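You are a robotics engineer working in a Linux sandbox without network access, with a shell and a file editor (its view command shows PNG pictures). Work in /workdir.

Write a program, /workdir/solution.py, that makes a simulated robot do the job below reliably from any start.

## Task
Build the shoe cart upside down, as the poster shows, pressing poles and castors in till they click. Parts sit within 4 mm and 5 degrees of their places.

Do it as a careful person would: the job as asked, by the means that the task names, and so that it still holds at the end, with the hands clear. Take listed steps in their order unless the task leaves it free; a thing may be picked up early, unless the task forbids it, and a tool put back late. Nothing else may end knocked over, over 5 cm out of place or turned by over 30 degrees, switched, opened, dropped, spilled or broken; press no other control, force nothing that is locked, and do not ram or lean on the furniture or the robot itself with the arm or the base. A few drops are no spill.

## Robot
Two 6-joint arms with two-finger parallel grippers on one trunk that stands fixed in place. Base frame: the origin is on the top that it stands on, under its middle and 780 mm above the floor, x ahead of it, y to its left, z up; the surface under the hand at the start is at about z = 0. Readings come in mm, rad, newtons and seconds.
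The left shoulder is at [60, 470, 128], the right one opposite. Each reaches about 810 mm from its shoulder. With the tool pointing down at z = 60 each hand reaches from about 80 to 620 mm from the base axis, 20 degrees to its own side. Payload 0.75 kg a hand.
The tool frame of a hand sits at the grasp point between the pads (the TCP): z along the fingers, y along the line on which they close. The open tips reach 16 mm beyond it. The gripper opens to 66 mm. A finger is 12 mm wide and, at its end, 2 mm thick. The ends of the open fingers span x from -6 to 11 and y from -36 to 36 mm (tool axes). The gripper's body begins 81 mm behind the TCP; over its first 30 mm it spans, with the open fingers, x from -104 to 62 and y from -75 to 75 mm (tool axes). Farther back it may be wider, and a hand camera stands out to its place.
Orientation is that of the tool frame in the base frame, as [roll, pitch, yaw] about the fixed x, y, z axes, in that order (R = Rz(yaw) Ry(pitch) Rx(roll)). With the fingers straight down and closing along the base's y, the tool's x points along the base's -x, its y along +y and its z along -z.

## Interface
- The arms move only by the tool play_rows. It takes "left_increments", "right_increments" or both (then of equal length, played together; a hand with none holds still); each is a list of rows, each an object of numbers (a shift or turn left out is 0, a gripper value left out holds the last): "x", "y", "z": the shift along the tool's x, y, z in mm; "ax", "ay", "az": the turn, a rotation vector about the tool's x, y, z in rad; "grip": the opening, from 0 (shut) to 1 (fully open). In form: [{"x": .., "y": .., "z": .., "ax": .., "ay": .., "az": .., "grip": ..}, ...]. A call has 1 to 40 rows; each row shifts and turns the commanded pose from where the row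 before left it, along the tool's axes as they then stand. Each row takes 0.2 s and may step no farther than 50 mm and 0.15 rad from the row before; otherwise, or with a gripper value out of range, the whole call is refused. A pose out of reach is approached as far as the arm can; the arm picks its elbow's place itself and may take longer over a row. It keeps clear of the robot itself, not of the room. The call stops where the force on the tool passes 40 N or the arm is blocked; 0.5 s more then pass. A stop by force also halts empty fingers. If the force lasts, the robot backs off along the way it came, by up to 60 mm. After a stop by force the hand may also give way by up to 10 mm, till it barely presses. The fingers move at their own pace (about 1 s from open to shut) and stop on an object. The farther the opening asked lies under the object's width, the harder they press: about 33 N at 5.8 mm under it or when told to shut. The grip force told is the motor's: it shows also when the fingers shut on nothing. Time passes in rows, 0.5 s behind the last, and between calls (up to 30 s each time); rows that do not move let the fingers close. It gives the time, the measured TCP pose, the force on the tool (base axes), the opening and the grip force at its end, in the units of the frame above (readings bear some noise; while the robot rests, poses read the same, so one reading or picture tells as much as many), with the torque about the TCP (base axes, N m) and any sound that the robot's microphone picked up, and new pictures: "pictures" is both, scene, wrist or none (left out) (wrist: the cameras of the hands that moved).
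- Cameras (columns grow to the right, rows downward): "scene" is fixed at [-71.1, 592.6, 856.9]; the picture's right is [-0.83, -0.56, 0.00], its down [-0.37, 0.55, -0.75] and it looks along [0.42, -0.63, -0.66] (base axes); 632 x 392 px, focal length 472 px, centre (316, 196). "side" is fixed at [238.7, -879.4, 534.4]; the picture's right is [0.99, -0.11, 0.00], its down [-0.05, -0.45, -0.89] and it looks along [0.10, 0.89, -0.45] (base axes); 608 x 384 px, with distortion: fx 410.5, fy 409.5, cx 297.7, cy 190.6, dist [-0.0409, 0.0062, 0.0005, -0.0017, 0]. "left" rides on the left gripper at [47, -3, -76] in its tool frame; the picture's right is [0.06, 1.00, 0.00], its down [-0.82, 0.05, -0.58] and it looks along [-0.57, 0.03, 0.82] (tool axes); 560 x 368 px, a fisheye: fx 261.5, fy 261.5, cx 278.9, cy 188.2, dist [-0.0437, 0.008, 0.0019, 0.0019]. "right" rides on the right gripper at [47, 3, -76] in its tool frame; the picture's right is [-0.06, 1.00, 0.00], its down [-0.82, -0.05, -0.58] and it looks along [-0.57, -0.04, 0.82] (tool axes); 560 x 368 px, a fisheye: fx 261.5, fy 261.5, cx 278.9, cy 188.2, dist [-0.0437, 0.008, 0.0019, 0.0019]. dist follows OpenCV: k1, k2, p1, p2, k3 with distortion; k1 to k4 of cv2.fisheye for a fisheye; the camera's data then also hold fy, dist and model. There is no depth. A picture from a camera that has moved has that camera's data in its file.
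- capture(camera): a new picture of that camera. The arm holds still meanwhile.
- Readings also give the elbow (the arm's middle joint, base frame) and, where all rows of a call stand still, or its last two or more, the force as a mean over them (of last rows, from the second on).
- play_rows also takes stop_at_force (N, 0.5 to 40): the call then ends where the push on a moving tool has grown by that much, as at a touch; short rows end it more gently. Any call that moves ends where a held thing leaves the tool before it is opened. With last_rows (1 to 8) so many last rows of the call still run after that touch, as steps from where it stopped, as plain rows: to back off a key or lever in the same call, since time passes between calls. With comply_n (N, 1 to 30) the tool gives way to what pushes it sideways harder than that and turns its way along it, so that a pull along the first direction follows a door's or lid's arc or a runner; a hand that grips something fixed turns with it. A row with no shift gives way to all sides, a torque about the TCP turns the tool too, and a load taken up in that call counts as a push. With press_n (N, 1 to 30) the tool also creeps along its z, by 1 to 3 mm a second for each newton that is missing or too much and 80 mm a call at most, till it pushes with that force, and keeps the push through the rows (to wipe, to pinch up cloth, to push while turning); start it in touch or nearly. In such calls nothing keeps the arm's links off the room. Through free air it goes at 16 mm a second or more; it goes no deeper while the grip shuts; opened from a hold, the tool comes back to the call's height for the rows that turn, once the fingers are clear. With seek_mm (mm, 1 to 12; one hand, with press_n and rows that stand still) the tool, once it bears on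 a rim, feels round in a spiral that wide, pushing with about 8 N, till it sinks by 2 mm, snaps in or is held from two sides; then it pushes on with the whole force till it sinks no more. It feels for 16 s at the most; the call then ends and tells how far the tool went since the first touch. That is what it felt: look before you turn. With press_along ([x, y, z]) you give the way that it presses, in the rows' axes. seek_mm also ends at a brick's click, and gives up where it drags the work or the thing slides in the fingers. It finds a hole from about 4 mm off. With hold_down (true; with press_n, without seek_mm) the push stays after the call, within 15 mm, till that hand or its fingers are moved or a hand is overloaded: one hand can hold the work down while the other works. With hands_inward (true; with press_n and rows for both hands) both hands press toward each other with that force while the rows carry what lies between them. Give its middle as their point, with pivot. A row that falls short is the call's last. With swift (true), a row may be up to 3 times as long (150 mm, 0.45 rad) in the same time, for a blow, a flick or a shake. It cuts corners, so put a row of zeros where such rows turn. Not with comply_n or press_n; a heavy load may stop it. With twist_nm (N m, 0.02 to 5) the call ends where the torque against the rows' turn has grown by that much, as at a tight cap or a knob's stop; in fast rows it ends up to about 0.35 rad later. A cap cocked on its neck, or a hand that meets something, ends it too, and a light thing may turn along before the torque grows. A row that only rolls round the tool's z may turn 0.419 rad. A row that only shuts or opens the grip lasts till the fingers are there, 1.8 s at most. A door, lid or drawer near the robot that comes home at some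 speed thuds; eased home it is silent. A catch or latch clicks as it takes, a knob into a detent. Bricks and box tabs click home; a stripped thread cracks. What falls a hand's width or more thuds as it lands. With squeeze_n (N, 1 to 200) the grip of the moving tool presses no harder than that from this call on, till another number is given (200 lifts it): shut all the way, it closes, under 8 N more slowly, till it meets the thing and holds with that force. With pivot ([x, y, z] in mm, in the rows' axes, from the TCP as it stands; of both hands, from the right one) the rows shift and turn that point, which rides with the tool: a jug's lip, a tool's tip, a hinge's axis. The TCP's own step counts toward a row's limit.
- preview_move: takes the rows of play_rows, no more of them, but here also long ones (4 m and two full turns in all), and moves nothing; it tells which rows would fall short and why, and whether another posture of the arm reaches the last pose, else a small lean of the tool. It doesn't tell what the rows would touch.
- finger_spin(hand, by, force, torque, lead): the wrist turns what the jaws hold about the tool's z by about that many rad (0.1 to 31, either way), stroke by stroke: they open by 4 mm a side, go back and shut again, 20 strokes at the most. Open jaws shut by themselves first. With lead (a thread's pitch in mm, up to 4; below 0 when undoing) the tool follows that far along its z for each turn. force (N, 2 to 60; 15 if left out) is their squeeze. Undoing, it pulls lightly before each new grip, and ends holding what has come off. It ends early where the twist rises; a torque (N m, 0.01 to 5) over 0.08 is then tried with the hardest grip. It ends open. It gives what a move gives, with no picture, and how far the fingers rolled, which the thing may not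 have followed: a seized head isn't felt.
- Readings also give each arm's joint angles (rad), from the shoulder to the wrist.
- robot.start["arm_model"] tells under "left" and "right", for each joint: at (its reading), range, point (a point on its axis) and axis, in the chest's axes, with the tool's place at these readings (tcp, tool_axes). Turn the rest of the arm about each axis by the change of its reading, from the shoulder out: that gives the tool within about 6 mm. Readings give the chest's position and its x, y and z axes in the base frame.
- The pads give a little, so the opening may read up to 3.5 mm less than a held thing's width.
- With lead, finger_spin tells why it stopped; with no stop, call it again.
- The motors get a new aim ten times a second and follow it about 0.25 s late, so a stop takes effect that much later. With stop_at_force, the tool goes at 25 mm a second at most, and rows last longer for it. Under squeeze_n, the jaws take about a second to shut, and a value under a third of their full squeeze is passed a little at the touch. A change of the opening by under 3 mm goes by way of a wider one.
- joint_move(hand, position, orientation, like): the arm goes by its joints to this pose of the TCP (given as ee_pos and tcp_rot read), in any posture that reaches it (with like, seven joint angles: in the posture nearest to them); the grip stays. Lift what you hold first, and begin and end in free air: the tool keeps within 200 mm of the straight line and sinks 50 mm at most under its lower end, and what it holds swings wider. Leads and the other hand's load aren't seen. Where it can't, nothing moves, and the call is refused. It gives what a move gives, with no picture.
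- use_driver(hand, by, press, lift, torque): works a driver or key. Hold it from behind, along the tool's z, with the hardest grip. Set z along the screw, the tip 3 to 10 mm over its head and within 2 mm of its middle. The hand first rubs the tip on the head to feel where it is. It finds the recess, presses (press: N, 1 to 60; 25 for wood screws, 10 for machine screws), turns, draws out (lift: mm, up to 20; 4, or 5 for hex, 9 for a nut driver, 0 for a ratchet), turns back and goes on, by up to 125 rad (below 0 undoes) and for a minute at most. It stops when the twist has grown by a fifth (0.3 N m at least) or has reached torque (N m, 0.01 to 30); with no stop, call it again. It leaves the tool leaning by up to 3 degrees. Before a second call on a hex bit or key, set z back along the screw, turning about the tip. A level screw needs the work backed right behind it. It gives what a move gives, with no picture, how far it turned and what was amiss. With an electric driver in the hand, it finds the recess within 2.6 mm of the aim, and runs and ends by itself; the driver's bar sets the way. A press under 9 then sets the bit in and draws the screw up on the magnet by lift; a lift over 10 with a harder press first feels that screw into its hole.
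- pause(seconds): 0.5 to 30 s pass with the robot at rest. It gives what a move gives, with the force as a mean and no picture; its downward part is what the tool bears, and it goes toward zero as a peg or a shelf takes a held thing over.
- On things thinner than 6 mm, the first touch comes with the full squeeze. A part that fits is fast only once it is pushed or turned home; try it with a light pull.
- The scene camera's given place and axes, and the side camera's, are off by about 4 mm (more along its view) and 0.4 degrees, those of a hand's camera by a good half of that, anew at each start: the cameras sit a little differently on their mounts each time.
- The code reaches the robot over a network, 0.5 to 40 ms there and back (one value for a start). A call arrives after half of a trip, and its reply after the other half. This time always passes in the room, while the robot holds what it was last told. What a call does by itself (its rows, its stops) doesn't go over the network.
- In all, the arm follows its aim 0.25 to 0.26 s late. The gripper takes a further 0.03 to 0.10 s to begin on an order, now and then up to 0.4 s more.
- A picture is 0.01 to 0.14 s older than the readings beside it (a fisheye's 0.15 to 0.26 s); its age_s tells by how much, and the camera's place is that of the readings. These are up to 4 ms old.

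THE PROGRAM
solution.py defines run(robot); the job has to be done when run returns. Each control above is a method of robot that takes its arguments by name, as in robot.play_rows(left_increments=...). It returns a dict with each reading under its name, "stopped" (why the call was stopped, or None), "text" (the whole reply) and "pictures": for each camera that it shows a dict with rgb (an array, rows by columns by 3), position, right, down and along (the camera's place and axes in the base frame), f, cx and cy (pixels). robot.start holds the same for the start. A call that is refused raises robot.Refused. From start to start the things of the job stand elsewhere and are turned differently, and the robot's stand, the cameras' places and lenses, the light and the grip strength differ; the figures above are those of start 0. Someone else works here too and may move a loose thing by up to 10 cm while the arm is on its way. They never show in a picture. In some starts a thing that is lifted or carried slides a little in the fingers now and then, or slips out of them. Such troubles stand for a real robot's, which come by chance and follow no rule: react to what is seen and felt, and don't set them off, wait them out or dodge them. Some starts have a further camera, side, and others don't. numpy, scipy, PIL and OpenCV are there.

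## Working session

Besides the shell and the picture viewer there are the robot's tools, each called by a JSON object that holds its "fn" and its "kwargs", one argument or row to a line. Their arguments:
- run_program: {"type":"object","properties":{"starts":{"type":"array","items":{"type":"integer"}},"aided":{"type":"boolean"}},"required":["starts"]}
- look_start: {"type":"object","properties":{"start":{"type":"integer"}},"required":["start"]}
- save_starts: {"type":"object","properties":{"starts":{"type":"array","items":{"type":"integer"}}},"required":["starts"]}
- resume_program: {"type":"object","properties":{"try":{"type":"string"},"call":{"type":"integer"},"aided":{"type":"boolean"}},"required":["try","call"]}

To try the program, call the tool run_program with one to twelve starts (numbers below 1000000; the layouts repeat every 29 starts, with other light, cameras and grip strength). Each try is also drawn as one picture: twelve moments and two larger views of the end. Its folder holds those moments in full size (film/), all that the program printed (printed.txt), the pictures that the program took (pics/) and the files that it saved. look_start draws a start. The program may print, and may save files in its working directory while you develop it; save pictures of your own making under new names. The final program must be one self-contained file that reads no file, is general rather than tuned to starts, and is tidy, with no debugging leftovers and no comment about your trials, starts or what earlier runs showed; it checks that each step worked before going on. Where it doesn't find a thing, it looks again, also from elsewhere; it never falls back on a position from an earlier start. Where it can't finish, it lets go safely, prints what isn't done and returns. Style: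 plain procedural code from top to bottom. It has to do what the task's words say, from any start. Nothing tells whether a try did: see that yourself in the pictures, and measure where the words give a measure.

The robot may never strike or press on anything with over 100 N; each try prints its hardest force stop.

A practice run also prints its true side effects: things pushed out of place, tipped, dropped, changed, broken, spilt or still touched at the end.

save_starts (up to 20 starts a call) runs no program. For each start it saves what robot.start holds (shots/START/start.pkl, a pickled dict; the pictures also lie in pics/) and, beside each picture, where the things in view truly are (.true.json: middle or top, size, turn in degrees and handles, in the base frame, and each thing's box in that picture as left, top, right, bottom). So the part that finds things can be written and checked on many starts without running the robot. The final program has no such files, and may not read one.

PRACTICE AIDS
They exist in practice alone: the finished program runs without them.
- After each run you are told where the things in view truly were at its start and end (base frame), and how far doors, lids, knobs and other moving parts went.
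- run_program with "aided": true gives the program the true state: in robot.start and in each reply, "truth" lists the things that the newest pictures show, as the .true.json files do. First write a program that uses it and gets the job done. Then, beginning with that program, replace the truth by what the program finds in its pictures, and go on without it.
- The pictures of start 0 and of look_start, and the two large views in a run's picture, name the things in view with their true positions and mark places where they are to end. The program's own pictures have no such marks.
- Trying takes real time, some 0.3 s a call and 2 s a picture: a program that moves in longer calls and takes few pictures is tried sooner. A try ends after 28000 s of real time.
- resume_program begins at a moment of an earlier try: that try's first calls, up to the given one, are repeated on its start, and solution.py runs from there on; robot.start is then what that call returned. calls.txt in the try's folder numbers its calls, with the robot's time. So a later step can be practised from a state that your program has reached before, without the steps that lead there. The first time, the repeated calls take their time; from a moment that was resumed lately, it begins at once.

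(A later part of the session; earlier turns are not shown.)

```bash
cd /workdir; show(){ awk -v a=$2 -v b=$3 '{n=substr($1,2)+0} n>=a&&n<=b' runs/032_start$1/out.txt | grep -E 'step|HEARD|press|sight' | sed 's/  */ /g' | cut -c1-210; echo; }; show 32 570 636; show 36 858 916; show 39 690 746; show 41 712 724;show 41 828 840; show 46 900 912; grep -h -B1 -A3 -i "pop" runs/032_start46/calls.txt | head -20
```

```text
[572 1723s] < sight v136 off [ 1.3 1.1 32.7] tilt [0. 0.9] local [-0.6 -2.2 -3. ] doubt 0.18 sc [0.49, 0.58] | true [559.0, 93.0, 389.0] y-151 t1 mine [559.2 90.9 388.2]
[577 1733s] < sight v138 off [-0.2 0.8 7.5] tilt [ 0.2 -0. ] local [-1.1 -2.6 -3.5] doubt 0.57 sc [0.58, 0.55] | true [557.0, 93.0, 365.0] y-151 t2 mine [557.2 89.9 362.3]
[580 1740s] step push 0 gap 34.8 F [ 5.4 -2.8 1.9] | true [557.0, 94.0, 357.0] y-150 t2 mine [557.3 90.4 355.1] | true [552.0, 102.0, 319.0] y-116 t0
[581 1742s] step push 0 gap 34.8 F [ 5.4 -2.2 1. ] | true [558.0, 94.0, 357.0] y-150 t2 mine [557.2 90.8 355.8] | true [552.0, 102.0, 319.0] y-116 t0
[582 1745s] step push 4 gap 34.8 F [ 2.3 -2. 0.7] | true [559.0, 95.0, 354.0] y-150 t2 mine [558.6 91.9 352.5] | true [552.0, 103.0, 319.0] y-115 t2
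[583 1748s] step push 4 gap 34.8 F [ 4.3 -1.8 0.8] | true [559.0, 96.0, 350.0] y-150 t2 mine [558.2 91.8 348.5] | true [552.0, 103.0, 319.0] y-115 t2
[584 1751s] step push 4 gap 34.8 F [ 4.3 -3.6 2.8] | true [558.0, 95.0, 343.0] y-150 t2 mine [557.4 91.6 341. ] | true [552.0, 103.0, 318.0] y-115 t0
[585 1753s] step push 4 gap 34.8 F [ 3.9 -2.1 3.7] | true [558.0, 95.0, 343.0] y-150 t2 mine [557.4 91.5 340.8] | true [552.0, 103.0, 318.0] y-115 t0
[586 1757s] step push 8 gap 34.8 F [ 2.4 -1.1 6.7] | true [557.0, 95.0, 343.0] y-150 t2 mine [557. 91.7 341.5] | true [552.0, 103.0, 318.0] y-115 t0
[587 1761s] step push 12 gap 34.8 F [ 1.6 -2.3 11.1] | true [557.0, 95.0, 343.0] y-150 t2 mine [557. 91.7 341.5] | true [552.0, 103.0, 318.0] y-115 t0
[588 1766s] < press height 1.57 [-0.6 2.6] F [-1.2 0.7 -0.4] 15.2/2 15.8/1 12.6/1 8.6/1 1.1/3 0.8/4 1.6/7 1.6/11 2.0/-0
[592 1775s] < sight v140 off [-2.1 0.8 10.9] tilt [-0.1 -0.9] local [ 0.3 -1. -4.2] doubt 0.3 sc [0.5, 0.53] | true [555.0, 94.0, 368.0] y-151 t2 mine [556.6 91.1 364.9]
[597 1790s] < sight v142 off [3.6 1.4 3.6] tilt [-0.5 1.1] local [-1.9 -2. 0.3] doubt 0.17 sc [0.56, 0.52] | true [561.0, 94.0, 361.0] y-151 t1 mine [559.9 91.4 362.6]
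[600 1799s] step push 0 gap 34.8 F [ 4.6 -1.5 1.2] | true [557.0, 94.0, 360.0] y-150 t2 mine [556.5 90.9 357.5] | true [552.0, 102.0, 319.0] y-115 t0
[601 1800s] step push 0 gap 34.8 F [ 5.5 -2.3 0.9] | true [557.0, 94.0, 358.0] y-150 t2 mine [556.7 91.1 356.1] | true [552.0, 102.0, 319.0] y-115 t0
[602 1802s] step push 0 gap 34.8 F [ 6.4 -1.9 2. ] | true [556.0, 94.0, 357.0] y-150 t2 mine [556.7 90.9 355.7] | true [552.0, 102.0, 319.0] y-115 t0
[603 1804s] step push 4 gap 34.8 F [ 2. -0.8 0.4] | true [556.0, 94.0, 355.0] y-150 t2 mine [556.5 91.6 353.7] | true [552.0, 102.0, 319.0] y-115 t0
[604 1807s] step push 4 gap 34.8 F [ 3.5 -2.6 1.5] | true [556.0, 94.0, 347.0] y-151 t3 mine [555.6 91.5 345.5] | true [552.0, 103.0, 319.0] y-115 t1
[605 1809s] step push 4 gap 34.8 F [ 2.8 -2.2 1.1] | true [556.0, 94.0, 345.0] y-151 t3 mine [555.5 91.5 343.3] | true [552.0, 103.0, 319.0] y-115 t1
[606 1812s] step push 4 gap 34.8 F [ 3.7 -1.7 2.7] | true [555.0, 94.0, 344.0] y-151 t2 mine [555.3 91.3 342.6] | true [552.0, 103.0, 319.0] y-115 t1
[607 1816s] step push 8 gap 34.7 F [ 1.5 -1.2 5.3] | true [555.0, 94.0, 343.0] y-151 t2 mine [555.4 91.4 341.5] | true [552.0, 103.0, 318.0] y-115 t0
[608 1818s] step push 8 gap 34.7 F [ 2.7 -1.2 6.5] | true [555.0, 94.0, 343.0] y-151 t2 mine [555.4 91.3 341.7] | true [552.0, 103.0, 318.0] y-115 t0
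[609 1823s] step push 12 gap 34.7 F [ 1.6 -1.2 9.7] | true [555.0, 94.0, 343.0] y-151 t2 mine [555.1 91.2 340.9] | true [552.0, 103.0, 318.0] y-115 t0
[610 1826s] < press height -2.92 [-1.2 1.4] F [0.7 1.1 0.3] 13.8/1 12.4/1 12.0/2 10.0/0 1.8/2 -0.4/1 -1.1/3 -2.3/5 -2.1/6 -2.9/10 -2.9/0
[614 1836s] < sight v144 off [-4.1 -0.3 14.3] tilt [-0.7 -0.4] local [ 2.2 -0. -4.4] doubt 0.01 sc [0.54, 0.5] | true [553.0, 91.0, 371.0] y-151 t2 mine [556.3 91.2 368.3]
[619 1850s] < sight v146 off [4.9 2.9 3.2] tilt [-0.5 0.3] local [-1. -1.9 -0.9] doubt 0.37 sc [0.6, 0.51] | true [563.0, 95.0, 360.0] y-150 t2 mine [562.2 92.7 360.7]
[624 1862s] < sight v148 off [ 1.2 1.1 10.7] tilt [ 0.2 -0.2] local [-0.7 -2.8 -2.7] doubt 0.61 sc [0.5, 0.57] | true [559.0, 93.0, 367.0] y-150 t2 mine [559.1 89.9 366.4]
[627 1875s] step push 0 gap 34.7 F [ 0.8 -0.7 0.9] | true [561.0, 92.0, 351.0] y-151 t2 mine [559.7 89.4 353.3] | true [553.0, 102.0, 319.0] y-114 t0
[628 1877s] step push 0 gap 34.7 F [1.1 0. 1.5] | true [561.0, 92.0, 348.0] y-150 t2 mine [560.2 89.3 349.9] | true [553.0, 102.0, 319.0] y-114 t2
[629 1881s] step push 0 gap 34.7 F [ 3.3 -1. 6.4] | true [561.0, 92.0, 343.0] y-150 t2 mine [559.5 88.9 344.3] | true [553.0, 102.0, 319.0] y-114 t1
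[630 1884s] step push 0 gap 34.7 F [ 2.4 -1.8 6.6] | true [561.0, 92.0, 343.0] y-150 t2 mine [559.6 88.9 344.6] | true [553.0, 102.0, 319.0] y-114 t1
[631 1888s] step push 4 gap 34.7 F [-0.8 -0.5 8.9] | true [561.0, 92.0, 343.0] y-150 t2 mine [559.7 88.9 344.1] | true [553.0, 102.0, 319.0] y-114 t1
[632 1892s] step push 8 gap 34.7 F [-0.6 0.3 12.5] | true [561.0, 92.0, 343.0] y-150 t2 mine [559.7 88.9 344.1] | true [553.0, 102.0, 318.0] y-114 t1
[633 1896s] step push 12 gap 34.7 F [ 1.1 -0.7 18. ] | true [561.0, 92.0, 343.0] y-150 t2 mine [559.7 88.9 344.1] | true [553.0, 102.0, 318.0] y-114 t1
[634 1900s] < press height 3.27 [ 0.7 -0.1] F [0. 0.5 0.4] 12.6/1 9.2/2 3.5/6 3.8/7 3.3/9 3.3/12 3.3/18 2.8/0
[635 1901s] HEARD ['heard: thud']

[859 2800s] < sight v202 off [-2.4 0.7 9.6] tilt [0.5 1.1] local [ 4.3 -1.3 -3.4] doubt 0.01 sc [0.54, 0.47] | true [552.0, -81.0, 367.0] y-18 t2 mine [551.7 -88.3 363.3]
[864 2817s] step push 0 gap 34.3 F [7.2 3.5 2.2] | true [553.0, -81.0, 354.0] y-17 t2 mine [551.5 -88.3 350.4] | true [552.0, -92.0, 319.0] y73 t0
[865 2818s] step push 0 gap 34.3 F [ 7. 2.4 -0.1] | true [553.0, -83.0, 350.0] y-17 t2 mine [551. -88.7 346.8] | true [552.0, -92.0, 319.0] y73 t0
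[866 2821s] step push 0 gap 34.3 F [5.5 1.6 1.1] | true [552.0, -84.0, 345.0] y-17 t2 mine [549.9 -89.1 340.9] | true [552.0, -93.0, 318.0] y73 t0
[867 2823s] step push 0 gap 34.3 F [5.5 2.1 0.6] | true [552.0, -84.0, 345.0] y-17 t2 mine [549.9 -89.1 340.9] | true [551.0, -93.0, 318.0] y73 t0
[868 2827s] step push 4 gap 34.3 F [ 3. 1.5 -0.9] | true [552.0, -84.0, 344.0] y-17 t2 mine [549.9 -89.1 339.9] | true [551.0, -93.0, 318.0] y73 t0
[869 2831s] step push 8 gap 34.3 F [5.1 2.8 8. ] | true [552.0, -84.0, 343.0] y-17 t2 mine [549.7 -89.1 338.5] | true [551.0, -93.0, 318.0] y73 t1
[870 2835s] step push 8 gap 34.3 F [ 5.5 3. 10.1] | true [552.0, -84.0, 343.0] y-17 t2 mine [549.3 -89.2 339.2] | true [551.0, -93.0, 319.0] y73 t1
[871 2839s] step push 12 gap 34.3 F [ 1.4 0.5 10.4] | true [551.0, -84.0, 343.0] y-17 t2 mine [549.2 -89.4 339.2] | true [551.0, -93.0, 319.0] y73 t1
[872 2844s] < press height 0.19 [-4.4 0. ] F [4.3 2.5 3.3] 11.4/2 7.8/-0 1.9/1 1.9/1 0.9/-1 -0.5/8 0.2/10 0.2/10 0.2/3
[876 2854s] < sight v204 off [-2.4 -2.7 5.5] tilt [-0.4 -0.5] local [ 1.7 1.5 -4.6] doubt 0.46 sc [0.55, 0.58] | true [551.0, -86.0, 363.0] y-17 t1 mine [548.7 -89.3 358.4]
[883 2876s] < sight v206 off [-1.2 3.9 7. ] tilt [0.4 0.2] local [ 3. -1.9 -4.1] doubt 0.03 sc [0.59, 0.5] | true [552.0, -79.0, 365.0] y-17 t2 mine [551.4 -86. 360.2]
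[888 2895s] step push 0 gap 34.3 F [7.1 2.7 1.3] | true [552.0, -81.0, 354.0] y-17 t2 mine [550.8 -88.8 350.3] | true [551.0, -93.0, 319.0] y74 t0
[889 2898s] step push 0 gap 34.3 F [6.2 1.9 0.9] | true [552.0, -82.0, 350.0] y-17 t2 mine [551.4 -89.5 345.7] | true [551.0, -93.0, 319.0] y74 t0
[890 2902s] step push 0 gap 34.3 F [5.8 3. 1.9] | true [551.0, -81.0, 343.0] y-17 t2 mine [550.2 -88.7 339.8] | true [551.0, -93.0, 319.0] y74 t1
[891 2905s] step push 0 gap 34.3 F [5.9 3.2 1.7] | true [551.0, -81.0, 343.0] y-17 t2 mine [550.2 -88.7 339.2] | true [551.0, -93.0, 319.0] y74 t1
[892 2909s] step push 4 gap 34.3 F [3.8 1.3 3.4] | true [551.0, -81.0, 343.0] y-17 t2 mine [550. -88.7 339.6] | true [551.0, -93.0, 319.0] y74 t1
[893 2914s] step push 8 gap 34.3 F [5. 2. 7.8] | true [551.0, -81.0, 343.0] y-17 t2 mine [549.4 -88.2 338.5] | true [551.0, -93.0, 319.0] y74 t2
[894 2917s] step push 8 gap 34.3 F [3.7 0.2 7.1] | true [551.0, -81.0, 343.0] y-17 t2 mine [549.5 -88.2 338.5] | true [551.0, -93.0, 319.0] y74 t2
[895 2921s] step push 12 gap 34.3 F [ 5.1 2.7 12.3] | true [551.0, -81.0, 343.0] y-17 t2 mine [549.5 -88.5 339.3] | true [551.0, -93.0, 319.0] y74 t2
[896 2926s] < press height 0.95 [-2.9 1. ] F [-1.6 -0.3 0.1] 12.0/1 7.5/1 1.5/2 0.9/2 1.3/3 0.2/8 0.2/7 1.0/12 1.4/0
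[900 2935s] < sight v208 off [-2.6 -0.6 9. ] tilt [-0.9 0.9] local [ 3.8 -1.3 -4.3] doubt 0.09 sc [0.57, 0.47] | true [551.0, -83.0, 367.0] y-18 t2 mine [550.3 -89.5 361.9]
[907 2958s] < sight v210 off [ 2.7 -0.3 6.9] tilt [-0.2 -0.1] local [ 3.1 -2. -4.4] doubt 0.41 sc [0.6, 0.46] | true [555.0, -83.0, 364.0] y-18 t2 mine [555.1 -90.5 359.9]
[909 2965s] step push 0 gap 34.2 F [5.3 2.6 2.1] | true [554.0, -82.0, 355.0] y-18 t2 mine [553. -89.7 351.7] | true [551.0, -93.0, 319.0] y75 t0
[910 2967s] step push 0 gap 34.2 F [6.2 3.4 1.7] | true [553.0, -82.0, 353.0] y-17 t2 mine [552.5 -89.7 348.9] | true [551.0, -93.0, 319.0] y75 t0
[911 2970s] step push 0 gap 34.2 F [5. 2.5 1.4] | true [553.0, -82.0, 348.0] y-17 t2 mine [552.2 -89.6 344.2] | true [551.0, -93.0, 319.0] y75 t0
[912 2972s] step push 0 gap 34.2 F [5.4 1.7 1.2] | true [553.0, -82.0, 348.0] y-17 t2 mine [552.1 -89.6 343.4] | true [551.0, -93.0, 319.0] y75 t0
[913 2977s] step push 4 gap 34.2 F [4. 1.3 3.1] | true [555.0, -83.0, 345.0] y-18 t2 mine [553.1 -89.4 340.4] | true [551.0, -93.0, 318.0] y75 t0
[914 2980s] step push 4 gap 34.2 F [3.8 2.1 3.8] | true [554.0, -83.0, 344.0] y-18 t2 mine [553. -89.2 339.9] | true [551.0, -93.0, 318.0] y75 t0
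[915 2985s] HEARD ['heard: snap']
[915 2985s] step push 8 gap 34.2 F [4.6 1. 6.3] | true [554.0, -83.0, 343.0] y-18 t2 mine [553.3 -89.4 339.1] | true [551.0, -93.0, 318.0] y75 t0
[916 2988s] < press height 1.08 [-0.6 0.5] F [-4.3 -1.1 -3.3] 13.7/2 10.9/2 6.2/1 5.4/1 2.4/3 1.9/4 1.1/6 0.3/-3

[696 2142s] < sight v158 off [-3.6 -0.4 8.5] tilt [0.1 0.4] local [-3.1 4.8 -1.5] doubt 0.4 sc [0.41, 0.53] | true [165.0, -108.0, 365.0] y166 t2 mine [ 157.9 -102.4 364.7]
[699 2149s] step push 0 gap 34.7 F [0.6 5.4 3.9] | true [169.0, -107.0, 352.0] y166 t2 mine [ 161.9 -101.9 352.4] | true [171.0, -96.0, 319.0] y-154 t0
[700 2151s] step push 0 gap 34.7 F [1.4 5.9 3.6] | true [168.0, -109.0, 348.0] y166 t2 mine [ 161.4 -103.5 347.8] | true [171.0, -96.0, 319.0] y-154 t0
[701 2154s] step push 0 gap 34.7 F [0.7 5.2 5.3] | true [168.0, -109.0, 345.0] y166 t2 mine [ 161.4 -104.2 344.9] | true [171.0, -97.0, 319.0] y-154 t0
[702 2156s] step push 0 gap 34.7 F [2. 4.7 6.6] | true [168.0, -109.0, 345.0] y166 t1 mine [ 161.5 -103.7 344. ] | true [171.0, -97.0, 318.0] y-154 t0
[703 2158s] step push 4 gap 34.6 F [0.9 5.2 9.6] | true [168.0, -110.0, 343.0] y167 t1 mine [ 162.2 -104.5 343.8] | true [171.0, -97.0, 318.0] y-154 t0
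[704 2161s] step push 8 gap 34.6 F [1.7 2.1 9.5] | true [168.0, -110.0, 343.0] y166 t1 mine [ 162.1 -104.6 343. ] | true [171.0, -97.0, 318.0] y-154 t0
[705 2164s] step push 12 gap 34.7 F [ 0.9 2.6 14.4] | true [168.0, -110.0, 343.0] y166 t0 mine [ 162.2 -104.5 342.6] | true [170.0, -97.0, 318.0] y-154 t0
[706 2166s] < press height 1.6 [ 0.5 -2.3] F [2.5 4.1 8.3] 11.2/4 6.6/4 3.8/5 2.9/7 2.7/10 1.9/10 1.6/14 2.1/8
[710 2175s] < sight v160 off [-2.5 -0.4 11.7] tilt [ 0.3 -1.8] local [-0.9 2.3 -0.8] doubt 1.18 sc [0.43, 0.56] | true [166.0, -110.0, 367.0] y166 t1 mine [ 161.4 -105.7 368.2]
[715 2183s] < sight v162 off [2.4 0.1 8.9] tilt [ 0. -0.4] local [-2.9 1.5 -1.1] doubt 0.14 sc [0.19, 0.58] | true [170.0, -111.0, 366.0] y166 t2 mine [ 164.1 -105.5 365.4]
[717 2188s] step push 0 gap 34.5 F [3.1 6. 4.5] | true [168.0, -112.0, 355.0] y166 t2 mine [ 162.4 -106.7 354.6] | true [170.0, -97.0, 319.0] y-157 t5
[718 2190s] step push 0 gap 34.5 F [2.3 4.9 4.1] | true [168.0, -111.0, 352.0] y166 t2 mine [ 162.5 -106.3 352.3] | true [170.0, -97.0, 319.0] y-157 t5
[719 2192s] step push 0 gap 34.5 F [1. 5. 3.2] | true [168.0, -111.0, 347.0] y166 t2 mine [ 162.6 -105.9 347.1] | true [170.0, -98.0, 319.0] y-157 t6
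[720 2194s] step push 0 gap 34.5 F [0.6 6.7 5.2] | true [168.0, -111.0, 345.0] y166 t2 mine [ 162.6 -105.9 345.1] | true [171.0, -97.0, 319.0] y-157 t4
[721 2196s] step push 0 gap 34.5 F [0.5 6.4 5.7] | true [168.0, -111.0, 344.0] y166 t1 mine [ 162.1 -106.2 345. ] | true [170.0, -98.0, 319.0] y-157 t4
[722 2198s] step push 4 gap 34.5 F [0.9 5.1 4.5] | true [168.0, -111.0, 344.0] y166 t1 mine [ 162. -106.2 345. ] | true [170.0, -98.0, 319.0] y-157 t4
[723 2200s] step push 8 gap 34.5 F [2. 5.3 6.9] | true [167.0, -111.0, 344.0] y166 t1 mine [ 162. -106.4 344. ] | true [170.0, -97.0, 319.0] y-158 t2
[724 2203s] step push 12 gap 34.4 F [ 0.5 3.6 11.8] | true [167.0, -111.0, 343.0] y166 t1 mine [ 161.9 -106.8 342.8] | true [170.0, -97.0, 318.0] y-158 t1
[725 2205s] step push 12 gap 34.4 F [ 1.8 5.9 16.2] | true [167.0, -111.0, 343.0] y166 t1 mine [ 162. -106.3 342.8] | true [170.0, -97.0, 318.0] y-158 t1
[726 2208s] < press height 1.48 [ 0.1 -0.6] F [ 0.3 0.4 -1.4] 13.1/4 10.8/4 5.6/3 3.7/5 3.7/6 3.7/4 2.7/7 1.4/12 1.5/16 1.5/-1
[730 2216s] < sight v164 off [-0.5 -2.8 9.8] tilt [0.4 1. ] local [-2.6 1.9 -0.1] doubt 0.9 sc [0.48, 0.56] | true [167.0, -110.0, 366.0] y166 t1 mine [ 161.7 -107.3 367.5]
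[736 2227s] < sight v166 off [ 2.6 -0.6 9.1] tilt [ 0.1 -0.4] local [-2.9 2.7 -1. ] doubt 0.67 sc [0.52, 0.56] | true [170.0, -109.0, 366.0] y166 t3 mine [ 164.3 -104.9 365.7]
[739 2234s] step push 0 gap 34.4 F [2. 5.4 4.1] | true [169.0, -108.0, 356.0] y165 t3 mine [ 163.2 -104.2 356.1] | true [170.0, -97.0, 319.0] y-159 t0
[740 2235s] step push 0 gap 34.4 F [1.2 5.9 5. ] | true [169.0, -108.0, 355.0] y165 t3 mine [ 163.1 -104.7 354.7] | true [170.0, -97.0, 319.0] y-159 t0
[741 2237s] step push 0 gap 34.4 F [1.7 5.9 4.2] | true [169.0, -108.0, 354.0] y165 t3 mine [ 163. -104.8 353.9] | true [170.0, -97.0, 319.0] y-159 t0
[742 2238s] step push 4 gap 34.4 F [1.1 4.7 3.9] | true [169.0, -108.0, 351.0] y165 t2 mine [ 162.6 -104.6 351.2] | true [170.0, -97.0, 319.0] y-159 t0
[743 2240s] step push 4 gap 34.4 F [-0.3 4.7 4.8] | true [169.0, -107.0, 344.0] y165 t2 mine [ 162.7 -103.4 344.8] | true [171.0, -97.0, 319.0] y-159 t0
[744 2243s] HEARD ['heard: snap']
[744 2243s] step push 4 gap 34.4 F [1.4 5.9 8.1] | true [168.0, -107.0, 343.0] y165 t2 mine [ 162.5 -104.1 343.3] | true [171.0, -97.0, 318.0] y-159 t0
[745 2245s] < press height 1.72 [-0.6 0.3] F [ 1.4 -2.5 -6.9] 14.4/4 13.0/5 12.2/4 9.5/4 3.1/5 1.7/8 1.7/-7

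[716 2120s] < sight v166 off [ 0.4 -0.8 3.9] tilt [ 0.3 -0. ] local [ 2.6 2.3 -1.7] doubt 0.1 sc [0.55, 0.54] | true [556.0, 111.0, 361.0] y178 t1 mine [555. 117. 360.6]
[718 2125s] step push 0 gap 34.2 F [ 2.1 -0.4 2.1] | true [555.0, 111.0, 354.0] y178 t2 mine [554.1 116.5 352.8] | true [556.0, 122.0, 319.0] y-64 t178
[719 2127s] step push 0 gap 34.2 F [ 0.5 -0.5 1.2] | true [556.0, 111.0, 345.0] y178 t1 mine [555.4 116.1 344.3] | true [556.0, 122.0, 319.0] y-64 t178
[720 2129s] step push 0 gap 34.2 F [-0.2 -0.8 3.4] | true [556.0, 111.0, 345.0] y178 t1 mine [554.6 116.6 344.9] | true [556.0, 122.0, 319.0] y-64 t178
[721 2133s] HEARD ['heard: snap']
[721 2133s] step push 4 gap 34.2 F [ 2.9 -1.4 12.1] | true [556.0, 112.0, 344.0] y178 t2 mine [555. 117.2 343.1] | true [556.0, 122.0, 319.0] y-64 t178
[722 2137s] HEARD ['heard: pop']
[722 2137s] < press height 1.23 [ 0.5 -0.3] F [-4.8 1.7 -1.6] 11.0/2 2.5/1 3.0/3 1.2/12 1.3/-2

[829 2389s] < sight v191 off [ 0.1 -0.4 8.2] tilt [-0.3 -0.4] local [ 4.3 -0.9 -2.1] doubt 0.43 sc [0.53, 0.6] | true [218.0, 117.0, 365.0] y150 t2 mine [218.3 116.2 364.7]
[831 2395s] step push 0 gap 34.2 F [ 3.6 -2.6 3.2] | true [219.0, 117.0, 355.0] y150 t2 mine [218.6 116.4 354.6] | true [224.0, 125.0, 319.0] y8 t2
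[832 2397s] step push 0 gap 34.2 F [ 3.4 -3.1 2.4] | true [219.0, 117.0, 351.0] y150 t2 mine [218.7 116.3 350.9] | true [224.0, 125.0, 319.0] y8 t2
[833 2400s] step push 0 gap 34.2 F [ 3.2 -1.8 2.5] | true [219.0, 116.0, 347.0] y150 t2 mine [218.7 115.2 346.2] | true [224.0, 125.0, 319.0] y8 t2
[834 2403s] step push 0 gap 34.2 F [ 3.8 -2.5 3.9] | true [218.0, 116.0, 345.0] y150 t2 mine [218. 115.4 344.6] | true [224.0, 125.0, 319.0] y8 t2
[835 2406s] step push 0 gap 34.2 F [ 3.5 -1.7 5.3] | true [218.0, 116.0, 345.0] y150 t2 mine [217.7 115.6 344. ] | true [224.0, 125.0, 319.0] y8 t2
[836 2409s] HEARD ['heard: snap']
[836 2409s] step push 4 gap 34.2 F [ 3.5 -1.2 6.3] | true [217.0, 115.0, 344.0] y150 t2 mine [217.5 114.9 343.1] | true [223.0, 125.0, 319.0] y8 t2
[837 2411s] HEARD ['heard: pop']
[837 2411s] < press height 1.4 [-0.5 -1.4] F [-1.8 1.4 0.2] 13.0/3 9.4/2 4.6/2 3.0/4 2.4/5 1.4/6 1.5/0

[902 2591s] < sight v225 off [ 3.4 -0.5 4. ] tilt [-0.1 -0.4] local [-3.9 0.1 0.1] doubt 0.19 sc [0.63, 0.54] | true [183.0, 151.0, 362.0] y-106 t1 mine [175.5 152.5 362.1]
[904 2597s] step push 0 gap 34.3 F [-0.8 -0.8 0.6] | true [180.0, 152.0, 353.0] y-106 t1 mine [173.1 153.2 354.1] | true [168.0, 155.0, 319.0] y-140 t180
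[905 2598s] step push 0 gap 34.3 F [ 0.9 -0.7 1.4] | true [180.0, 152.0, 349.0] y-106 t1 mine [173.2 153.1 350.1] | true [168.0, 155.0, 319.0] y-140 t180
[906 2601s] step push 0 gap 34.3 F [-0.1 -1.2 3.2] | true [180.0, 153.0, 344.0] y-106 t2 mine [173.3 153.6 344.8] | true [169.0, 155.0, 318.0] y-140 t180
[907 2604s] HEARD ['heard: snap']
[907 2604s] step push 0 gap 34.3 F [-2.2 -1.3 7.2] | true [179.0, 153.0, 343.0] y-106 t1 mine [173.4 154.5 342.5] | true [169.0, 155.0, 318.0] y-140 t180
[908 2608s] HEARD ['heard: pop']
[908 2608s] < press height -0.66 [1.3 1.4] F [-0.3 -1.6 -0.5] 11.0/1 7.1/1 1.7/3 -0.7/7 -0.7/-0
```

```bash
cd /workdir; for s in 30 32 34 36 39 41 46; do grep -A2 "heard: snap" runs/032_start$s/out.txt | grep -E "step push|pop" | sed 's/  */ /g' | cut -c1-200 | sed "s/^/$s /"; done; grep -h "is_seen" runs/032_start*/out.txt | sed 's/  */ /g'| cut -c1-140; ls runs/032_start46 | head -30; sed -n 905,912p runs/032_start46/calls.txt | cut -c1-300
```

```text
30 [584 1712s] step push 4 gap 34.9 F [ 4.4 -2.5 9.6] | true [554.0, 92.0, 343.0] y-152 t0 mine [560.7 87.2 344.1] | true [549.0, 102.0, 318.0] y-121 t180
30 [620 1818s] step push 4 gap 34.7 F [3. 3. 2.5] | true [564.0, -94.0, 344.0] y-63 t0 mine [565.1 -97.1 342.9] | true [554.0, -98.0, 318.0] y104 t0
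30 [679 1982s] step push 8 gap 34.2 F [ 1.7 -4.7 13. ] | true [216.0, 115.0, 343.0] y32 t3 mine [220.2 109.7 342. ] | true [222.0, 105.0, 318.0] y-67 t0
30 [722 2082s] step push 0 gap 34.6 F [-2.8 4.3 5.4] | true [233.0, -94.0, 343.0] y-75 t2 mine [234.7 -94.9 341.8] | true [222.0, -97.0, 319.0] y-12 t0
32 [712 2113s] step push 0 gap 34.6 F [2.5 3.4 3.7] | true [555.0, -93.0, 344.0] y-33 t0 mine [554.3 -92.9 343.5] | true [549.0, -101.0, 318.0] y152 t0
32 [770 2244s] step push 4 gap 34.1 F [ 2.5 -4.2 8.2] | true [215.0, 94.0, 343.0] y164 t1 mine [217.3 91.6 344.1] | true [218.0, 105.0, 318.0] y-17 t0
32 [807 2338s] step push 4 gap 34.2 F [0.8 4.2 5.6] | true [210.0, -110.0, 343.0] y149 t3 mine [ 213.2 -109.8 341.6] | true [216.0, -100.0, 318.0] y-99 t0
34 [686 2011s] step push 4 gap 34.4 F [ 4.2 -3.7 10. ] | true [553.0, 143.0, 343.0] y-179 t0 mine [550. 147.1 347.3] | true [552.0, 155.0, 318.0] y12 t180
34 [831 2352s] step push 0 gap 34.2 F [ 1.2 -3. 5.4] | true [230.0, 155.0, 343.0] y-106 t0 mine [228.8 159.4 347.6] | true [220.0, 157.0, 318.0] y159 t180
34 [892 2522s] step push 0 gap 34.3 F [-2.1 -1. 0.6] | true [226.0, -51.0, 344.0] y-123 t0 mine [225.5 -47. 347.5] | true [217.0, -46.0, 319.0] y150 t0
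36 [829 2724s] step push 4 gap 34.6 F [-4.1 1.5 8.7] | true [557.0, 100.0, 344.0] y179 t2 mine [553.9 93.4 343.1] | true [558.0, 110.0, 318.0] y23 t0
36 [915 2985s] step push 8 gap 34.2 F [4.6 1. 6.3] | true [554.0, -83.0, 343.0] y-18 t2 mine [553.3 -89.4 339.1] | true [551.0, -93.0, 318.0] y75 t0
36 [976 3179s] step push 4 gap 34.5 F [ 1.2 -3.8 6.8] | true [220.0, 129.0, 343.0] y28 t3 mine [214.2 124.5 342.7] | true [225.0, 119.0, 318.0] y-30 t180
36 [1015 3280s] step push 0 gap 34.4 F [1.3 6.1 5.4] | true [228.0, -79.0, 343.0] y-61 t0 mine [223.6 -83.2 342. ] | true [218.0, -85.0, 318.0] y172 t0
39 [563 1788s] step push 4 gap 34.4 F [ 0.2 -0.5 8.7] | true [504.0, 98.0, 343.0] y-177 t0 mine [502.3 97.6 345.9] | true [503.0, 109.0, 318.0] y-9 t0
39 [609 1916s] step push 4 gap 34.9 F [6.5 3.6 6. ] | true [511.0, -89.0, 343.0] y-46 t0 mine [508.1 -82.1 346.5] | true [503.0, -97.0, 318.0] y-119 t0
39 [652 2031s] step push 4 gap 34.5 F [-1.5 -2. 8.9] | true [179.0, 115.0, 343.0] y-45 t1 mine [172.8 115. 344.8] | true [171.0, 107.0, 318.0] y104 t180
39 [744 2243s] step push 4 gap 34.4 F [1.4 5.9 8.1] | true [168.0, -107.0, 343.0] y165 t2 mine [ 162.5 -104.1 343.3] | true [171.0, -97.0, 318.0] y-159 t0
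41 [721 2133s] step push 4 gap 34.2 F [ 2.9 -1.4 12.1] | true [556.0, 112.0, 344.0] y178 t2 mine [555. 117.2 343.1] | true [556.0, 122.0, 319.0] y-64 t178
41 [722 2137s] HEARD ['heard: pop']
41 [770 2233s] step push 4 gap 34.0 F [3. 3.6 2.6] | true [559.0, -72.0, 351.0] y-30 t3 mine [557.1 -68.9 349.3] | true [553.0, -83.0, 326.0] y152 t178
41 [836 2409s] step push 4 gap 34.2 F [ 3.5 -1.2 6.3] | true [217.0, 115.0, 344.0] y150 t2 mine [217.5 114.9 343.1] | true [223.0, 125.0, 319.0] y8 t2
41 [837 2411s] HEARD ['heard: pop']
41 [877 2509s] step push 4 gap 34.2 F [0. 2.8 4.5] | true [232.0, -74.0, 351.0] y-75 t1 mine [230.7 -74.2 347.6] | true [221.0, -77.0, 326.0] y136 t2
46 [553 1699s] step push 0 gap 34.2 F [ 3.3 -2.1 5.7] | true [498.0, 147.0, 343.0] y165 t0 mine [493.6 150.7 342.6] | true [501.0, 157.0, 318.0] y176 t180
46 [633 1917s] step push 4 gap 34.4 F [3.3 0.5 9.9] | true [505.0, -35.0, 343.0] y-14 t0 mine [503.6 -35.6 343.2] | true [502.0, -46.0, 318.0] y-23 t0
46 [907 2604s] step push 0 gap 34.3 F [-2.2 -1.3 7.2] | true [179.0, 153.0, 343.0] y-106 t1 mine [173.4 154.5 342.5] | true [169.0, 155.0, 318.0] y-140 t180
46 [908 2608s] HEARD ['heard: pop']
46 [987 2824s] step push 4 gap 34.4 F [-0.6 3.7 5.9] | true [175.0, -38.0, 343.0] y-30 t1 mine [170.1 -35. 342.7] | true [170.0, -47.0, 318.0] y59 t0
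[399 1206s] < is_seen v95 True 0.87 | true [550.0, 102.0, 319.0] y-121 t180 mine [555.1 96.1 319.1]
[449 1323s] < is_seen v106 True 0.88 | true [548.0, -102.0, 319.0] y103 t0 mine [ 549.5 -106.6 319.5]
[491 1442s] < is_seen v116 True 0.78 | true [218.0, 104.0, 319.0] y-67 t0 mine [220.8 102.4 318.7]
[527 1539s] < is_seen v124 True 0.72 | true [215.0, -100.0, 319.0] y-13 t0 mine [ 216.5 -100.3 319. ]
[410 1270s] < is_seen v100 True 0.86 | true [552.0, 102.0, 319.0] y-116 t0 mine [552.7 101.8 319.4]
[447 1370s] < is_seen v108 True 0.85 | true [549.0, -101.0, 319.0] y152 t0 mine [ 550.8 -101.5 319.4]
[490 1496s] < is_seen v118 True 0.77 | true [219.0, 106.0, 319.0] y-17 t0 mine [220.2 105.3 318.8]
[528 1601s] < is_seen v126 True 0.73 | true [217.0, -98.0, 319.0] y-99 t0 mine [218.1 -96.9 318.8]
[478 1467s] < is_seen v110 True 0.86 | true [552.0, 153.0, 319.0] y12 t180 mine [550.2 153.6 319.4]
[516 1575s] < is_seen v118 True 0.82 | true [550.0, -51.0, 319.0] y164 t0 mine [549.2 -48.6 318.7]
[557 1687s] < is_seen v128 True 0.89 | true [220.0, 156.0, 319.0] y159 t180 mine [217.5 157. 319.1]
[596 1777s] < is_seen v138 True 0.79 | true [217.0, -47.0, 319.0] y150 t0 mine [215. -44.3 318.4]
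[524 1909s] < is_seen v123 True 0.86 | true [561.0, 110.0, 319.0] y23 t0 mine [551.3 99.3 318.6]
[569 2009s] < is_seen v132 True 0.83 | true [552.0, -94.0, 319.0] y73 t0 mine [544.3 -99.2 318.3]
[615 2116s] < is_seen v141 True 0.69 | true [226.0, 120.0, 319.0] y-30 t180 mine [221.9 116.6 319.4]
[652 2190s] < is_seen v150 True 0.73 | true [220.0, -83.0, 319.0] y179 t0 mine [213.6 -86. 319.1]
[375 1239s] < is_seen v86 True 0.87 | true [500.0, 107.0, 319.0] y-8 t0 mine [495.8 105.9 322. ]
[418 1357s] < is_seen v96 True 0.89 | true [502.0, -96.0, 319.0] y-118 t0 mine [499.4 -92.8 321.8]
[465 1504s] < is_seen v107 True 0.81 | true [170.0, 107.0, 319.0] y105 t180 mine [163.7 106.4 318.9]
[505 1616s] < is_seen v115 True 0.84 | true [172.0, -96.0, 319.0] y-153 t0 mine [167. -95.4 318.7]
[533 1672s] < is_seen v125 True 0.85 | true [556.0, 123.0, 319.0] y-64 t178 mine [550.4 125.2 319.1]
[577 1777s] < is_seen v135 True 0.85 | true [555.0, -80.0, 326.0] y152 t178 mine [552.8 -77. 327.1]
[621 1884s] < is_seen v144 True 0.75 | true [223.0, 124.0, 319.0] y9 t2 mine [219.8 123.9 319.3]
[670 1985s] < is_seen v155 True 0.73 | true [222.0, -78.0, 326.0] y137 t2 mine [219.7 -77.1 327.3]
[370 1174s] < is_seen v87 True 0.85 | true [502.0, 156.0, 319.0] y175 t180 mine [495.8 159.2 319.3]
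[410 1267s] < is_seen v96 True 0.83 | true [503.0, -47.0, 319.0] y-23 t0 mine [498.4 -44.2 319. ]
[455 1385s] < is_seen v107 True 0.76 | true [169.0, 155.0, 319.0] y-140 t180 mine [163.1 155.8 319. ]
[499 1522s] < is_seen v116 True 0.75 | true [170.0, -47.0, 319.0] y59 t0 mine [164.1 -45.6 318.7]
calls.txt
film
film.png
out.txt
pics
printed.txt
solution.py
state_128.pkl
state_164.pkl
state_205.pkl
state_245.pkl
state_370.pkl
state_410.pkl
state_455.pkl
state_499.pkl
state_556.pkl
state_636.pkl
state_910.pkl
state_990.pkl
views
watchdog.txt
905 1601.9 s play_rows
906 1603.0 s play_rows
907 1603.9 s play_rows
908 1604.8 s play_rows
909 1605.8 s play_rows
910 1607.1 s play_rows
911 1616.2 s play_rows
912 1617.3 s play_rows
```

```bash
cd /workdir; show(){ awk -v a=$2 -v b=$3 '{n=substr($1,2)+0} n>=a&&n<=b' runs/032_start$1/out.txt | sed 's/  */ /g' | cut -c1-230; echo; }; show 34 350 470; show 36 370 500;  show 41 40 150 | head -40
```

```text
[351 1096s] < shelf_in_cart v83 [-1.9 -6.7 -0.4 -0. 0.1 -1.2] [0.67, 0.69] | true [385.0, 53.0, 285.0] y179 t0 mine [384.9 60.9 284.5]
[351 1096s] < lower_shelf white [383.3 55.2 -0.1] -0.4 blue [383. 54.3 267.9] | true [385.0, 53.0, 285.0] y179 t0 mine [383. 54.2 284.9]
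[351 1096s] < fit_blue_shelf white [383.3 55.2 -0.1] -0.4 blue [383. 54.3 267.9] | true [385.0, 53.0, 285.0] y179 t0 mine [383. 54.2 284.9]
[351 1096s] > fit_next sleeve [0, 1, 2, 3]
[351 1098s] > pick sleeve@[ 403. -142. 25.] tilt 0 right w22 [-5. 0. 34.] z[ 0.5 0. -0.9] cost 0.2 wider 0.0
[357 1114s] locate v84 0.66 0.64 [ 0.4 -3.1 58. 1.4 8.7 0.7]
[361 1121s] locate v85 0.56 0.56 [-3.4 2.2 40. -0.5 5.6 -0.5]
[365 1128s] locate v86 0.58 0.58 [-0. -0.1 30.9 -1.6 6. -0.4]
[366 1129s] arrived [ 0.5 -0.8 1.1 0.1 -0.1 -0.2]
[367 1131s] shut right 21.3
[367 1131s] < grasp right 21.3 | true [401.0, -147.0, 25.0] y166 t1 mine [ 403.3 -139.5 26.9]
[370 1137s] < look_in_hand v87 0.55 [-0.1 0.1 -0.6 -0. 0.3 0. ] gap 21.3
[370 1137s] < pick gap 21.3
[370 1137s] > hand_over sleeve right 3.87
[375 1156s] < look_in_hand v88 0.53 [-0. 0.4 -0.8 1.2 -4.2 -0.2] gap 21.1
[378 1169s] ! hand_over the left hand does not see the sleeve
[378 1169s] ! fit_next the left hand does not see the sleeve
[379 1171s] > fit_next sleeve [0, 1, 2, 3]
[381 1175s] < look_in_hand v90 0.52 [ 0.1 0.3 -1.1 1.2 -4.1 -0.2] gap 21.1
[381 1175s] > hand_over sleeve right 4.19
[387 1196s] < look_in_hand v91 0.51 [ 0.4 0.4 -1.5 0.7 -9. -0.2] gap 21.1
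[390 1209s] ! hand_over the left hand does not see the sleeve
[390 1209s] ! fit_next the left hand does not see the sleeve
[391 1211s] > fit_next sleeve [0, 1, 2, 3]
[391 1211s] > put_down sleeve
[392 1221s] HEARD ['heard: thud']
[393 1222s] STOPPED stopped in row 3 (right hand): the held thing left the tool; the commanded pose is now the measured one
[394 1223s] ! put_down the right arm stopped: stopped in row 3 (right hand): the held thing left the tool; the commanded pose is now the measured one
[394 1223s] ! fit_next the right arm stopped: stopped in row 3 (right hand): the held thing left the tool; the commanded pose is now the measured one
[396 1225s] > fit_next sleeve [0, 1, 2, 3]
[396 1226s] > survey ['sleeve'] [ 123.4 -209. 74.7]
[401 1242s] > inspect sleeve [ 39.9 -145.5 8. ]
[407 1261s] < inspect v95 [ 57.3 -155.9 10.4] 0.97 1.0
[407 1261s] < survey v95 ['white shelf@[383. 55. 17.]', 'blue shelf@[383. 54. 285.]', 'pole@[549. -48. 162.]', 'pole@[218. 157. 162.]', 'pole@[216. -45. 161.]', 'castor@[441. -84. 48.]', 'castor@[ 257. -104. 54.]', 'castor@[ 340. 
[407 1262s] > pick sleeve@[168. -88. 12.] tilt 90 left w22 [-10. 0. 17.] z[1. 0. 0.] cost 0.0 wider 0.0
[413 1282s] locate v96 0.6 0.6 [ 0.3 4.3 59. -0.4 -2.8 1. ]
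[417 1289s] locate v97 0.63 0.63 [ 3.6 -2.7 44.5 0.2 2.4 -1.6]
[420 1294s] locate v98 0.62 0.62 [-3.7 0.8 32.2 0.2 0.2 1.6]
[422 1299s] arrived [-0.1 1.7 -3.8 -0.3 0.2 0.1]
[424 1302s] shut left 20.0
[424 1302s] < grasp left 20.0 | true [168.0, -95.0, 12.0] y-89 t90 mine [165. -90.3 23.6]
[428 1310s] ! look_in_hand the sleeve slipped out of the left hand
[428 1310s] ! pick the sleeve slipped out of the left hand
[428 1310s] ! fit_next the sleeve slipped out of the left hand
[429 1312s] > fit_next sleeve [0, 1, 2, 3]
[429 1312s] > survey ['sleeve'] [165.1 -90.3 69.9]
[434 1332s] > inspect sleeve [ 91.4 -93.2 12.5]
[440 1348s] < inspect v102 [107.4 -94.7 12.6] 0.99 1.0
[440 1348s] < survey v102 ['white shelf@[383. 55. 17.]', 'blue shelf@[383. 54. 285.]', 'pole@[549. -48. 162.]', 'pole@[218. 157. 162.]', 'pole@[216. -45. 161.]', 'castor@[441. -84. 48.]', 'castor@[ 257. -104. 54.]', 'castor@[ 340.
[440 1349s] > pick sleeve@[ 90. -94. 12.] tilt 91 left w22 [-10. 0. 17.] z[1. 0. 0.] cost 0.0 wider 0.0
[445 1368s] locate v103 0.64 0.64 [ 3.9 1.4 61.8 -0.2 -0.2 -1.5]
[451 1383s] locate v104 0.59 0.59 [ 0.8 1. 41. 0. -0.6 0.9]
[452 1385s] arrived [-0.8 2. -1.3 -0.2 0.3 -0.2]
[453 1387s] shut left 21.9
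[453 1387s] < grasp left 21.9 | true [90.0, -92.0, 11.0] y-94 t90 mine [ 89. -87.4 14.9]
[456 1395s] < look_in_hand v105 0.57 [ 4.1 -0.6 -1.3 -0.7 -4.4 -0.1] gap 21.9
[456 1395s] < pick gap 21.9
[456 1395s] > insert sleeve left 0 w22 [-11. 1. 21.] z[ 1. -0. -0.1]
[462 1427s] < sight v107 off [ 1.4 3.8 25.5] tilt [ 1.2 -3.2] local [-0.4 -2.3 -0.1] doubt 0.26 sc [0.69, 0.57] | true [555.0, 155.0, 358.0] y13 t178 mine [551.2 154.6 358.8]
[464 1436s] < poise off [-0.4 0.8 7. ] tilt [ 0.2 -0.2]
[467 1441s] < sight v109 off [-1. 0.8 7.5] tilt [ 0.3 -0.6] local [ 0.7 -1.2 -1.1] doubt 0.14 sc [0.65, 0.59] | true [551.0, 153.0, 340.0] y12 t179 mine [549.6 153.6 339.8]
[468 1446s] < poise off [-0.5 0.5 7.8] tilt [ 0. -0.1]

[375 1478s] locate v88 0.64 0.64 [-1.1 3.8 57.6 0.3 8.8 0.3]
[378 1483s] locate v89 0.59 0.54 [-1. -1.8 34.8 2.2 4.9 0.6]
[379 1486s] arrived [ 0.6 -1.5 1. 0.1 -0.2 0.5]
[380 1488s] shut right 22.0
[380 1488s] < grasp right 22.0 | true [381.0, -217.0, 26.0] y109 t3 mine [ 376.3 -222.4 30. ]
[383 1496s] < look_in_hand v90 0.65 [ 0.3 -0. 0.4 0. 0.1 -0. ] gap 22.0
[383 1496s] < pick gap 22.0
[383 1496s] > hand_over sleeve right 4.21
[388 1515s] < look_in_hand v91 0.57 [ 0.4 -0. 0.3 -0. 0.2 -0. ] gap 22.0
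[391 1527s] locate v92 0.51 0.56 [ -7.5 -10.8 57.9 -5.3 1.8 7.4]
[394 1535s] ! hand_over the left hand does not see the sleeve
[394 1535s] ! fit_next the left hand does not see the sleeve
[395 1538s] > fit_next sleeve [0, 1, 2, 3]
[397 1542s] < look_in_hand v94 0.61 [ 0.5 -0.1 0.2 0. 0.3 -0. ] gap 22.0
[397 1542s] > hand_over sleeve right 4.47
[403 1562s] < look_in_hand v95 0.58 [ 0.6 -0. -0.3 0.7 -7.9 -0.1] gap 22.0
[406 1576s] ! hand_over the left hand does not see the sleeve
[406 1576s] ! fit_next the left hand does not see the sleeve
[407 1578s] > fit_next sleeve [0, 1, 2, 3]
[407 1578s] > put_down sleeve
[411 1597s] < put_down [ 121.6 -299.6 18.9] [ 0. -0. 1.]
[411 1597s] > survey ['sleeve'] [ 121.6 -299.6 18.9]
[416 1614s] > inspect sleeve [ 139.9 -295.7 20.5]
[422 1629s] < inspect v99 [ 139.6 -294.9 3.8] 0.82 1.0
[422 1629s] < survey v99 ['white shelf@[377. 6. 17.]', 'blue shelf@[377. 6. 285.]', 'pole@[549. 98. 162.]', 'pole@[ 537. -104. 161.]', 'pole@[217. 116. 162.]', 'pole@[206. -86. 162.]', 'rack@[ 381. -329. 28.]', 'castor@[ 619. -278
[422 1629s] > pick sleeve@[ 140. -295. 21.] tilt 0 right w22 [-5. 0. 34.] z[ 0.5 0. -0.9] cost 0.2 wider 0.0
[426 1639s] locate v100 0.72 0.72 [ 0.9 0.3 59.2 -0. 9.7 -0.3]
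[429 1645s] locate v101 0.65 0.59 [-0.2 -2.7 40.5 1.9 6.4 1. ]
[430 1648s] arrived [-0.1 0.6 -3.4 -0. -0.3 0.1]
[432 1652s] shut right 21.0
[432 1652s] < grasp right 21.0 | true [147.0, -290.0, 17.0] y-45 t0 mine [ 139.4 -296.3 28.3]
[435 1659s] < look_in_hand v102 0.57 [ 2.8 0.1 -7.2 0.6 3.2 -0. ] gap 21.0
[435 1659s] < pick gap 21.0
[435 1659s] > hand_over sleeve right 3.51
[439 1676s] < look_in_hand v103 0.6 [ 2.9 0. -7.1 0.6 3.2 -0. ] gap 21.0
[442 1690s] locate v104 0.53 0.54 [-5.9 11.3 66. 5.6 1.2 -9.5]
[446 1698s] ! hand_over the left hand does not see the sleeve
[446 1698s] ! fit_next the left hand does not see the sleeve
[447 1701s] > fit_next sleeve [0, 1, 2, 3]
[449 1706s] < look_in_hand v106 0.61 [ 2.8 0.1 -7. 0.6 3.3 -0. ] gap 21.0
[449 1706s] > hand_over sleeve right 3.72
[455 1728s] < look_in_hand v107 0.62 [ 2.7 -0. -6.7 0.6 3.2 -0. ] gap 21.0
[458 1737s] locate v108 0.4 0.41 [-4.2 0.2 74.4 -2.8 1.9 4.2]
[463 1749s] ! hand_over the left hand does not see the sleeve
[463 1749s] ! fit_next the left hand does not see the sleeve
[464 1751s] > fit_next sleeve [0, 1, 2, 3]
[464 1751s] > put_down sleeve
[468 1771s] < put_down [ 133.8 -290.4 19.5] [ 0. -0. 1.]
[468 1772s] > survey ['sleeve'] [ 133.8 -290.4 19.5]
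[473 1784s] > inspect sleeve [ 134.7 -284.1 20.3]
[479 1795s] < inspect v112 [ 134.8 -283. 6. ] 0.89 1.0
[479 1795s] < survey v112 ['white shelf@[377. 6. 17.]', 'blue shelf@[377. 6. 285.]', 'pole@[549. 98. 162.]', 'pole@[ 537. -104. 161.]', 'pole@[217. 116. 162.]', 'pole@[206. -86. 162.]', 'rack@[ 381. -329. 28.]', 'castor@[ 619. -27
[479 1795s] > pick sleeve@[ 135. -282. 23.] tilt 2 left w22 [-7. 0. 31.] z[ 0.8 0. -0.6] cost 0.2 wider 0.0
[486 1817s] locate v113 0.7 0.69 [ 0.4 -5.3 59.4 -0.3 -0. -0. ]
[489 1822s] locate v114 0.69 0.69 [ 3.2 -7.9 37.2 0.5 0. -0.8]
[492 1827s] locate v115 0.68 0.67 [ 1.3 0.3 29.9 -0.2 -0.4 0.2]
[493 1829s] arrived [-1.6 1. -0.5 -0.2 0. 0.1]
[494 1831s] shut left 21.9
[494 1831s] < grasp left 21.9 | true [142.0, -279.0, 18.0] y-17 t0 mine [ 125.2 -280. 18.8]
[497 1838s] < look_in_hand v116 0.71 [ 0.2 0.3 -1.5 -0.2 -2.7 0.2] gap 21.9
[497 1838s] < pick gap 21.9
[497 1838s] > insert sleeve left 0 w22 [-9. 0. 32.] z[ 0.8 0. -0.5]

[45 152s] < calibrate white [384.9 7.4 4.1] 0.89 blue [382.2 271.1 -0.1] | true [385.0, 270.0, 17.0] y0 t0 mine [382.1 271.1 16.9]
[45 152s] > survey ('pole', 'castor', 'sleeve')
[63 215s] > inspect castor [ 605.3 -148.4 38.9]
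[69 254s] < inspect v24 [ 598.6 -174.5 3.3] 0.85 0.26
[69 254s] > inspect castor [ 545.4 -173.6 41. ]
[75 272s] < inspect v26 [ 569.1 -187.1 17.3] 0.78 0.21
[75 273s] < survey v26 ['white shelf@[385. 8. 21.]', 'blue shelf@[382. 271. 17.]', 'pole@[ 349. -324. 29.]', 'pole@[ 346. -284. 30.]', 'pole@[ 344. -244. 30.]', 'pole@[ 351. -363. 30.]', 'rack@[ 350. -304. 29.]', 'castor@[ 208. -1
[75 273s] > uncover_white
[75 273s] < uncover_white white [384.9 7.4 4.1] 0.89 blue [382.2 271.1 -0.1] | true [385.0, 270.0, 17.0] y0 t0 mine [382.1 271.1 16.9]
[75 276s] > inspect castor [ 219.6 -151.7 61.5]
[81 300s] < inspect v28 [ 206.4 -154.7 11.6] 0.9 0.12
[81 300s] > inspect castor [ 304.6 -142.5 58.8]
[87 319s] < inspect v30 [ 287.3 -146.5 13.2] 0.78 0.09
[87 319s] > inspect castor [ 605.5 -129.2 22.1]
[93 339s] < inspect v32 [ 599.4 -175.2 4. ] 0.87 0.2
[93 340s] > fit_next pole [0, 1, 2, 3]
[93 341s] > pick pole@[ 346. -284. 30.] tilt 90 right w15 [ -4. 0. 175.] z[1. 0. 0.] cost 0.6 wider 0.0
[97 356s] locate v33 0.76 0.76 [ 2.8 2.5 59.1 0.1 0. 0.7]
[102 368s] locate v34 0.76 0.75 [ 2.1 2.3 39.1 -0.2 0.1 -0.1]
[103 370s] arrived [ 0.8 -1.4 0.4 -0. -0.4 0.3]
[104 372s] shut right 12.3
[104 372s] < grasp right 12.3 | true [340.0, -285.0, 28.0] y-87 t90 mine [ 353.6 -282.9 29.9]
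[107 381s] < look_in_hand v35 0.74 [2.1 1.3 0. 0.8 0.3 0.3] gap 12.3
[107 381s] < pick gap 12.3
[107 381s] > insert pole right 0 w15 [ -4. -1. 177.] z[1. 0. 0.]
[113 411s] < sight v37 off [ 2.7 7.1 25.6] tilt [-0.6 -0.7] local [-0.6 -2.5 -0.9] doubt 0.36 sc [0.63, 0.68] | true [551.0, 122.0, 212.0] y-60 t1 mine [549.4 122. 213. ]
[117 434s] < poise off [ 0.1 -0.1 9.1] tilt [-0.1 -0.3]
[120 439s] < sight v39 off [ 4.4 -5.2 4.3] tilt [ 0.1 -0.1] local [-5.4 2.1 3.5] doubt 0.12 sc [0.58, 0.54] | true [555.0, 110.0, 192.0] y-60 t2 mine [548.4 115.1 196.4]
[124 460s] < poise off [ 3.2 -3.5 10.6] tilt [-0.4 0.1]
[127 465s] < sight v41 off [ 3.3 -3.8 12.1] tilt [-0.4 0.1] local [-5.7 2.2 2.9] doubt 0.19 sc [0.66, 0.61] | true [552.0, 113.0, 200.0] y-60 t2 mine [545.6 117.6 203.4]
[131 485s] < poise off [ 1.1 -1.6 8.3] tilt [ 0. -0.1]
[134 489s] < sight v43 off [ 0.8 -1.6 9.5] tilt [-0. -0.1] local [-4.6 1.9 0.7] doubt 0.31 sc [0.53, 0.57] | true [551.0, 114.0, 195.0] y-60 t2 mine [545.1 118.6 198.6]
[138 505s] < poise off [ 0.6 -0.5 10.8] tilt [ 0. -0.1]
[142 519s] HEARD ['heard: snap']
[143 523s] < press height 1.24 [ 0.3 -0.1] F [-2.9 -5.3 -2.2] 26.8/-0 26.8/0 12.0/1 1.2/9 3.4/-2
[145 526s] rss 365
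[145 526s] < insert white [383.5 8. 4. ] 1.19 | true [387.0, 11.0, 21.0] y1 t2 mine [383.4 8.6 21. ]
[145 526s] CHECKPOINT state_145.pkl
[145 526s] < fit_next None
[145 526s] > fit_next pole [1, 2, 3]
```

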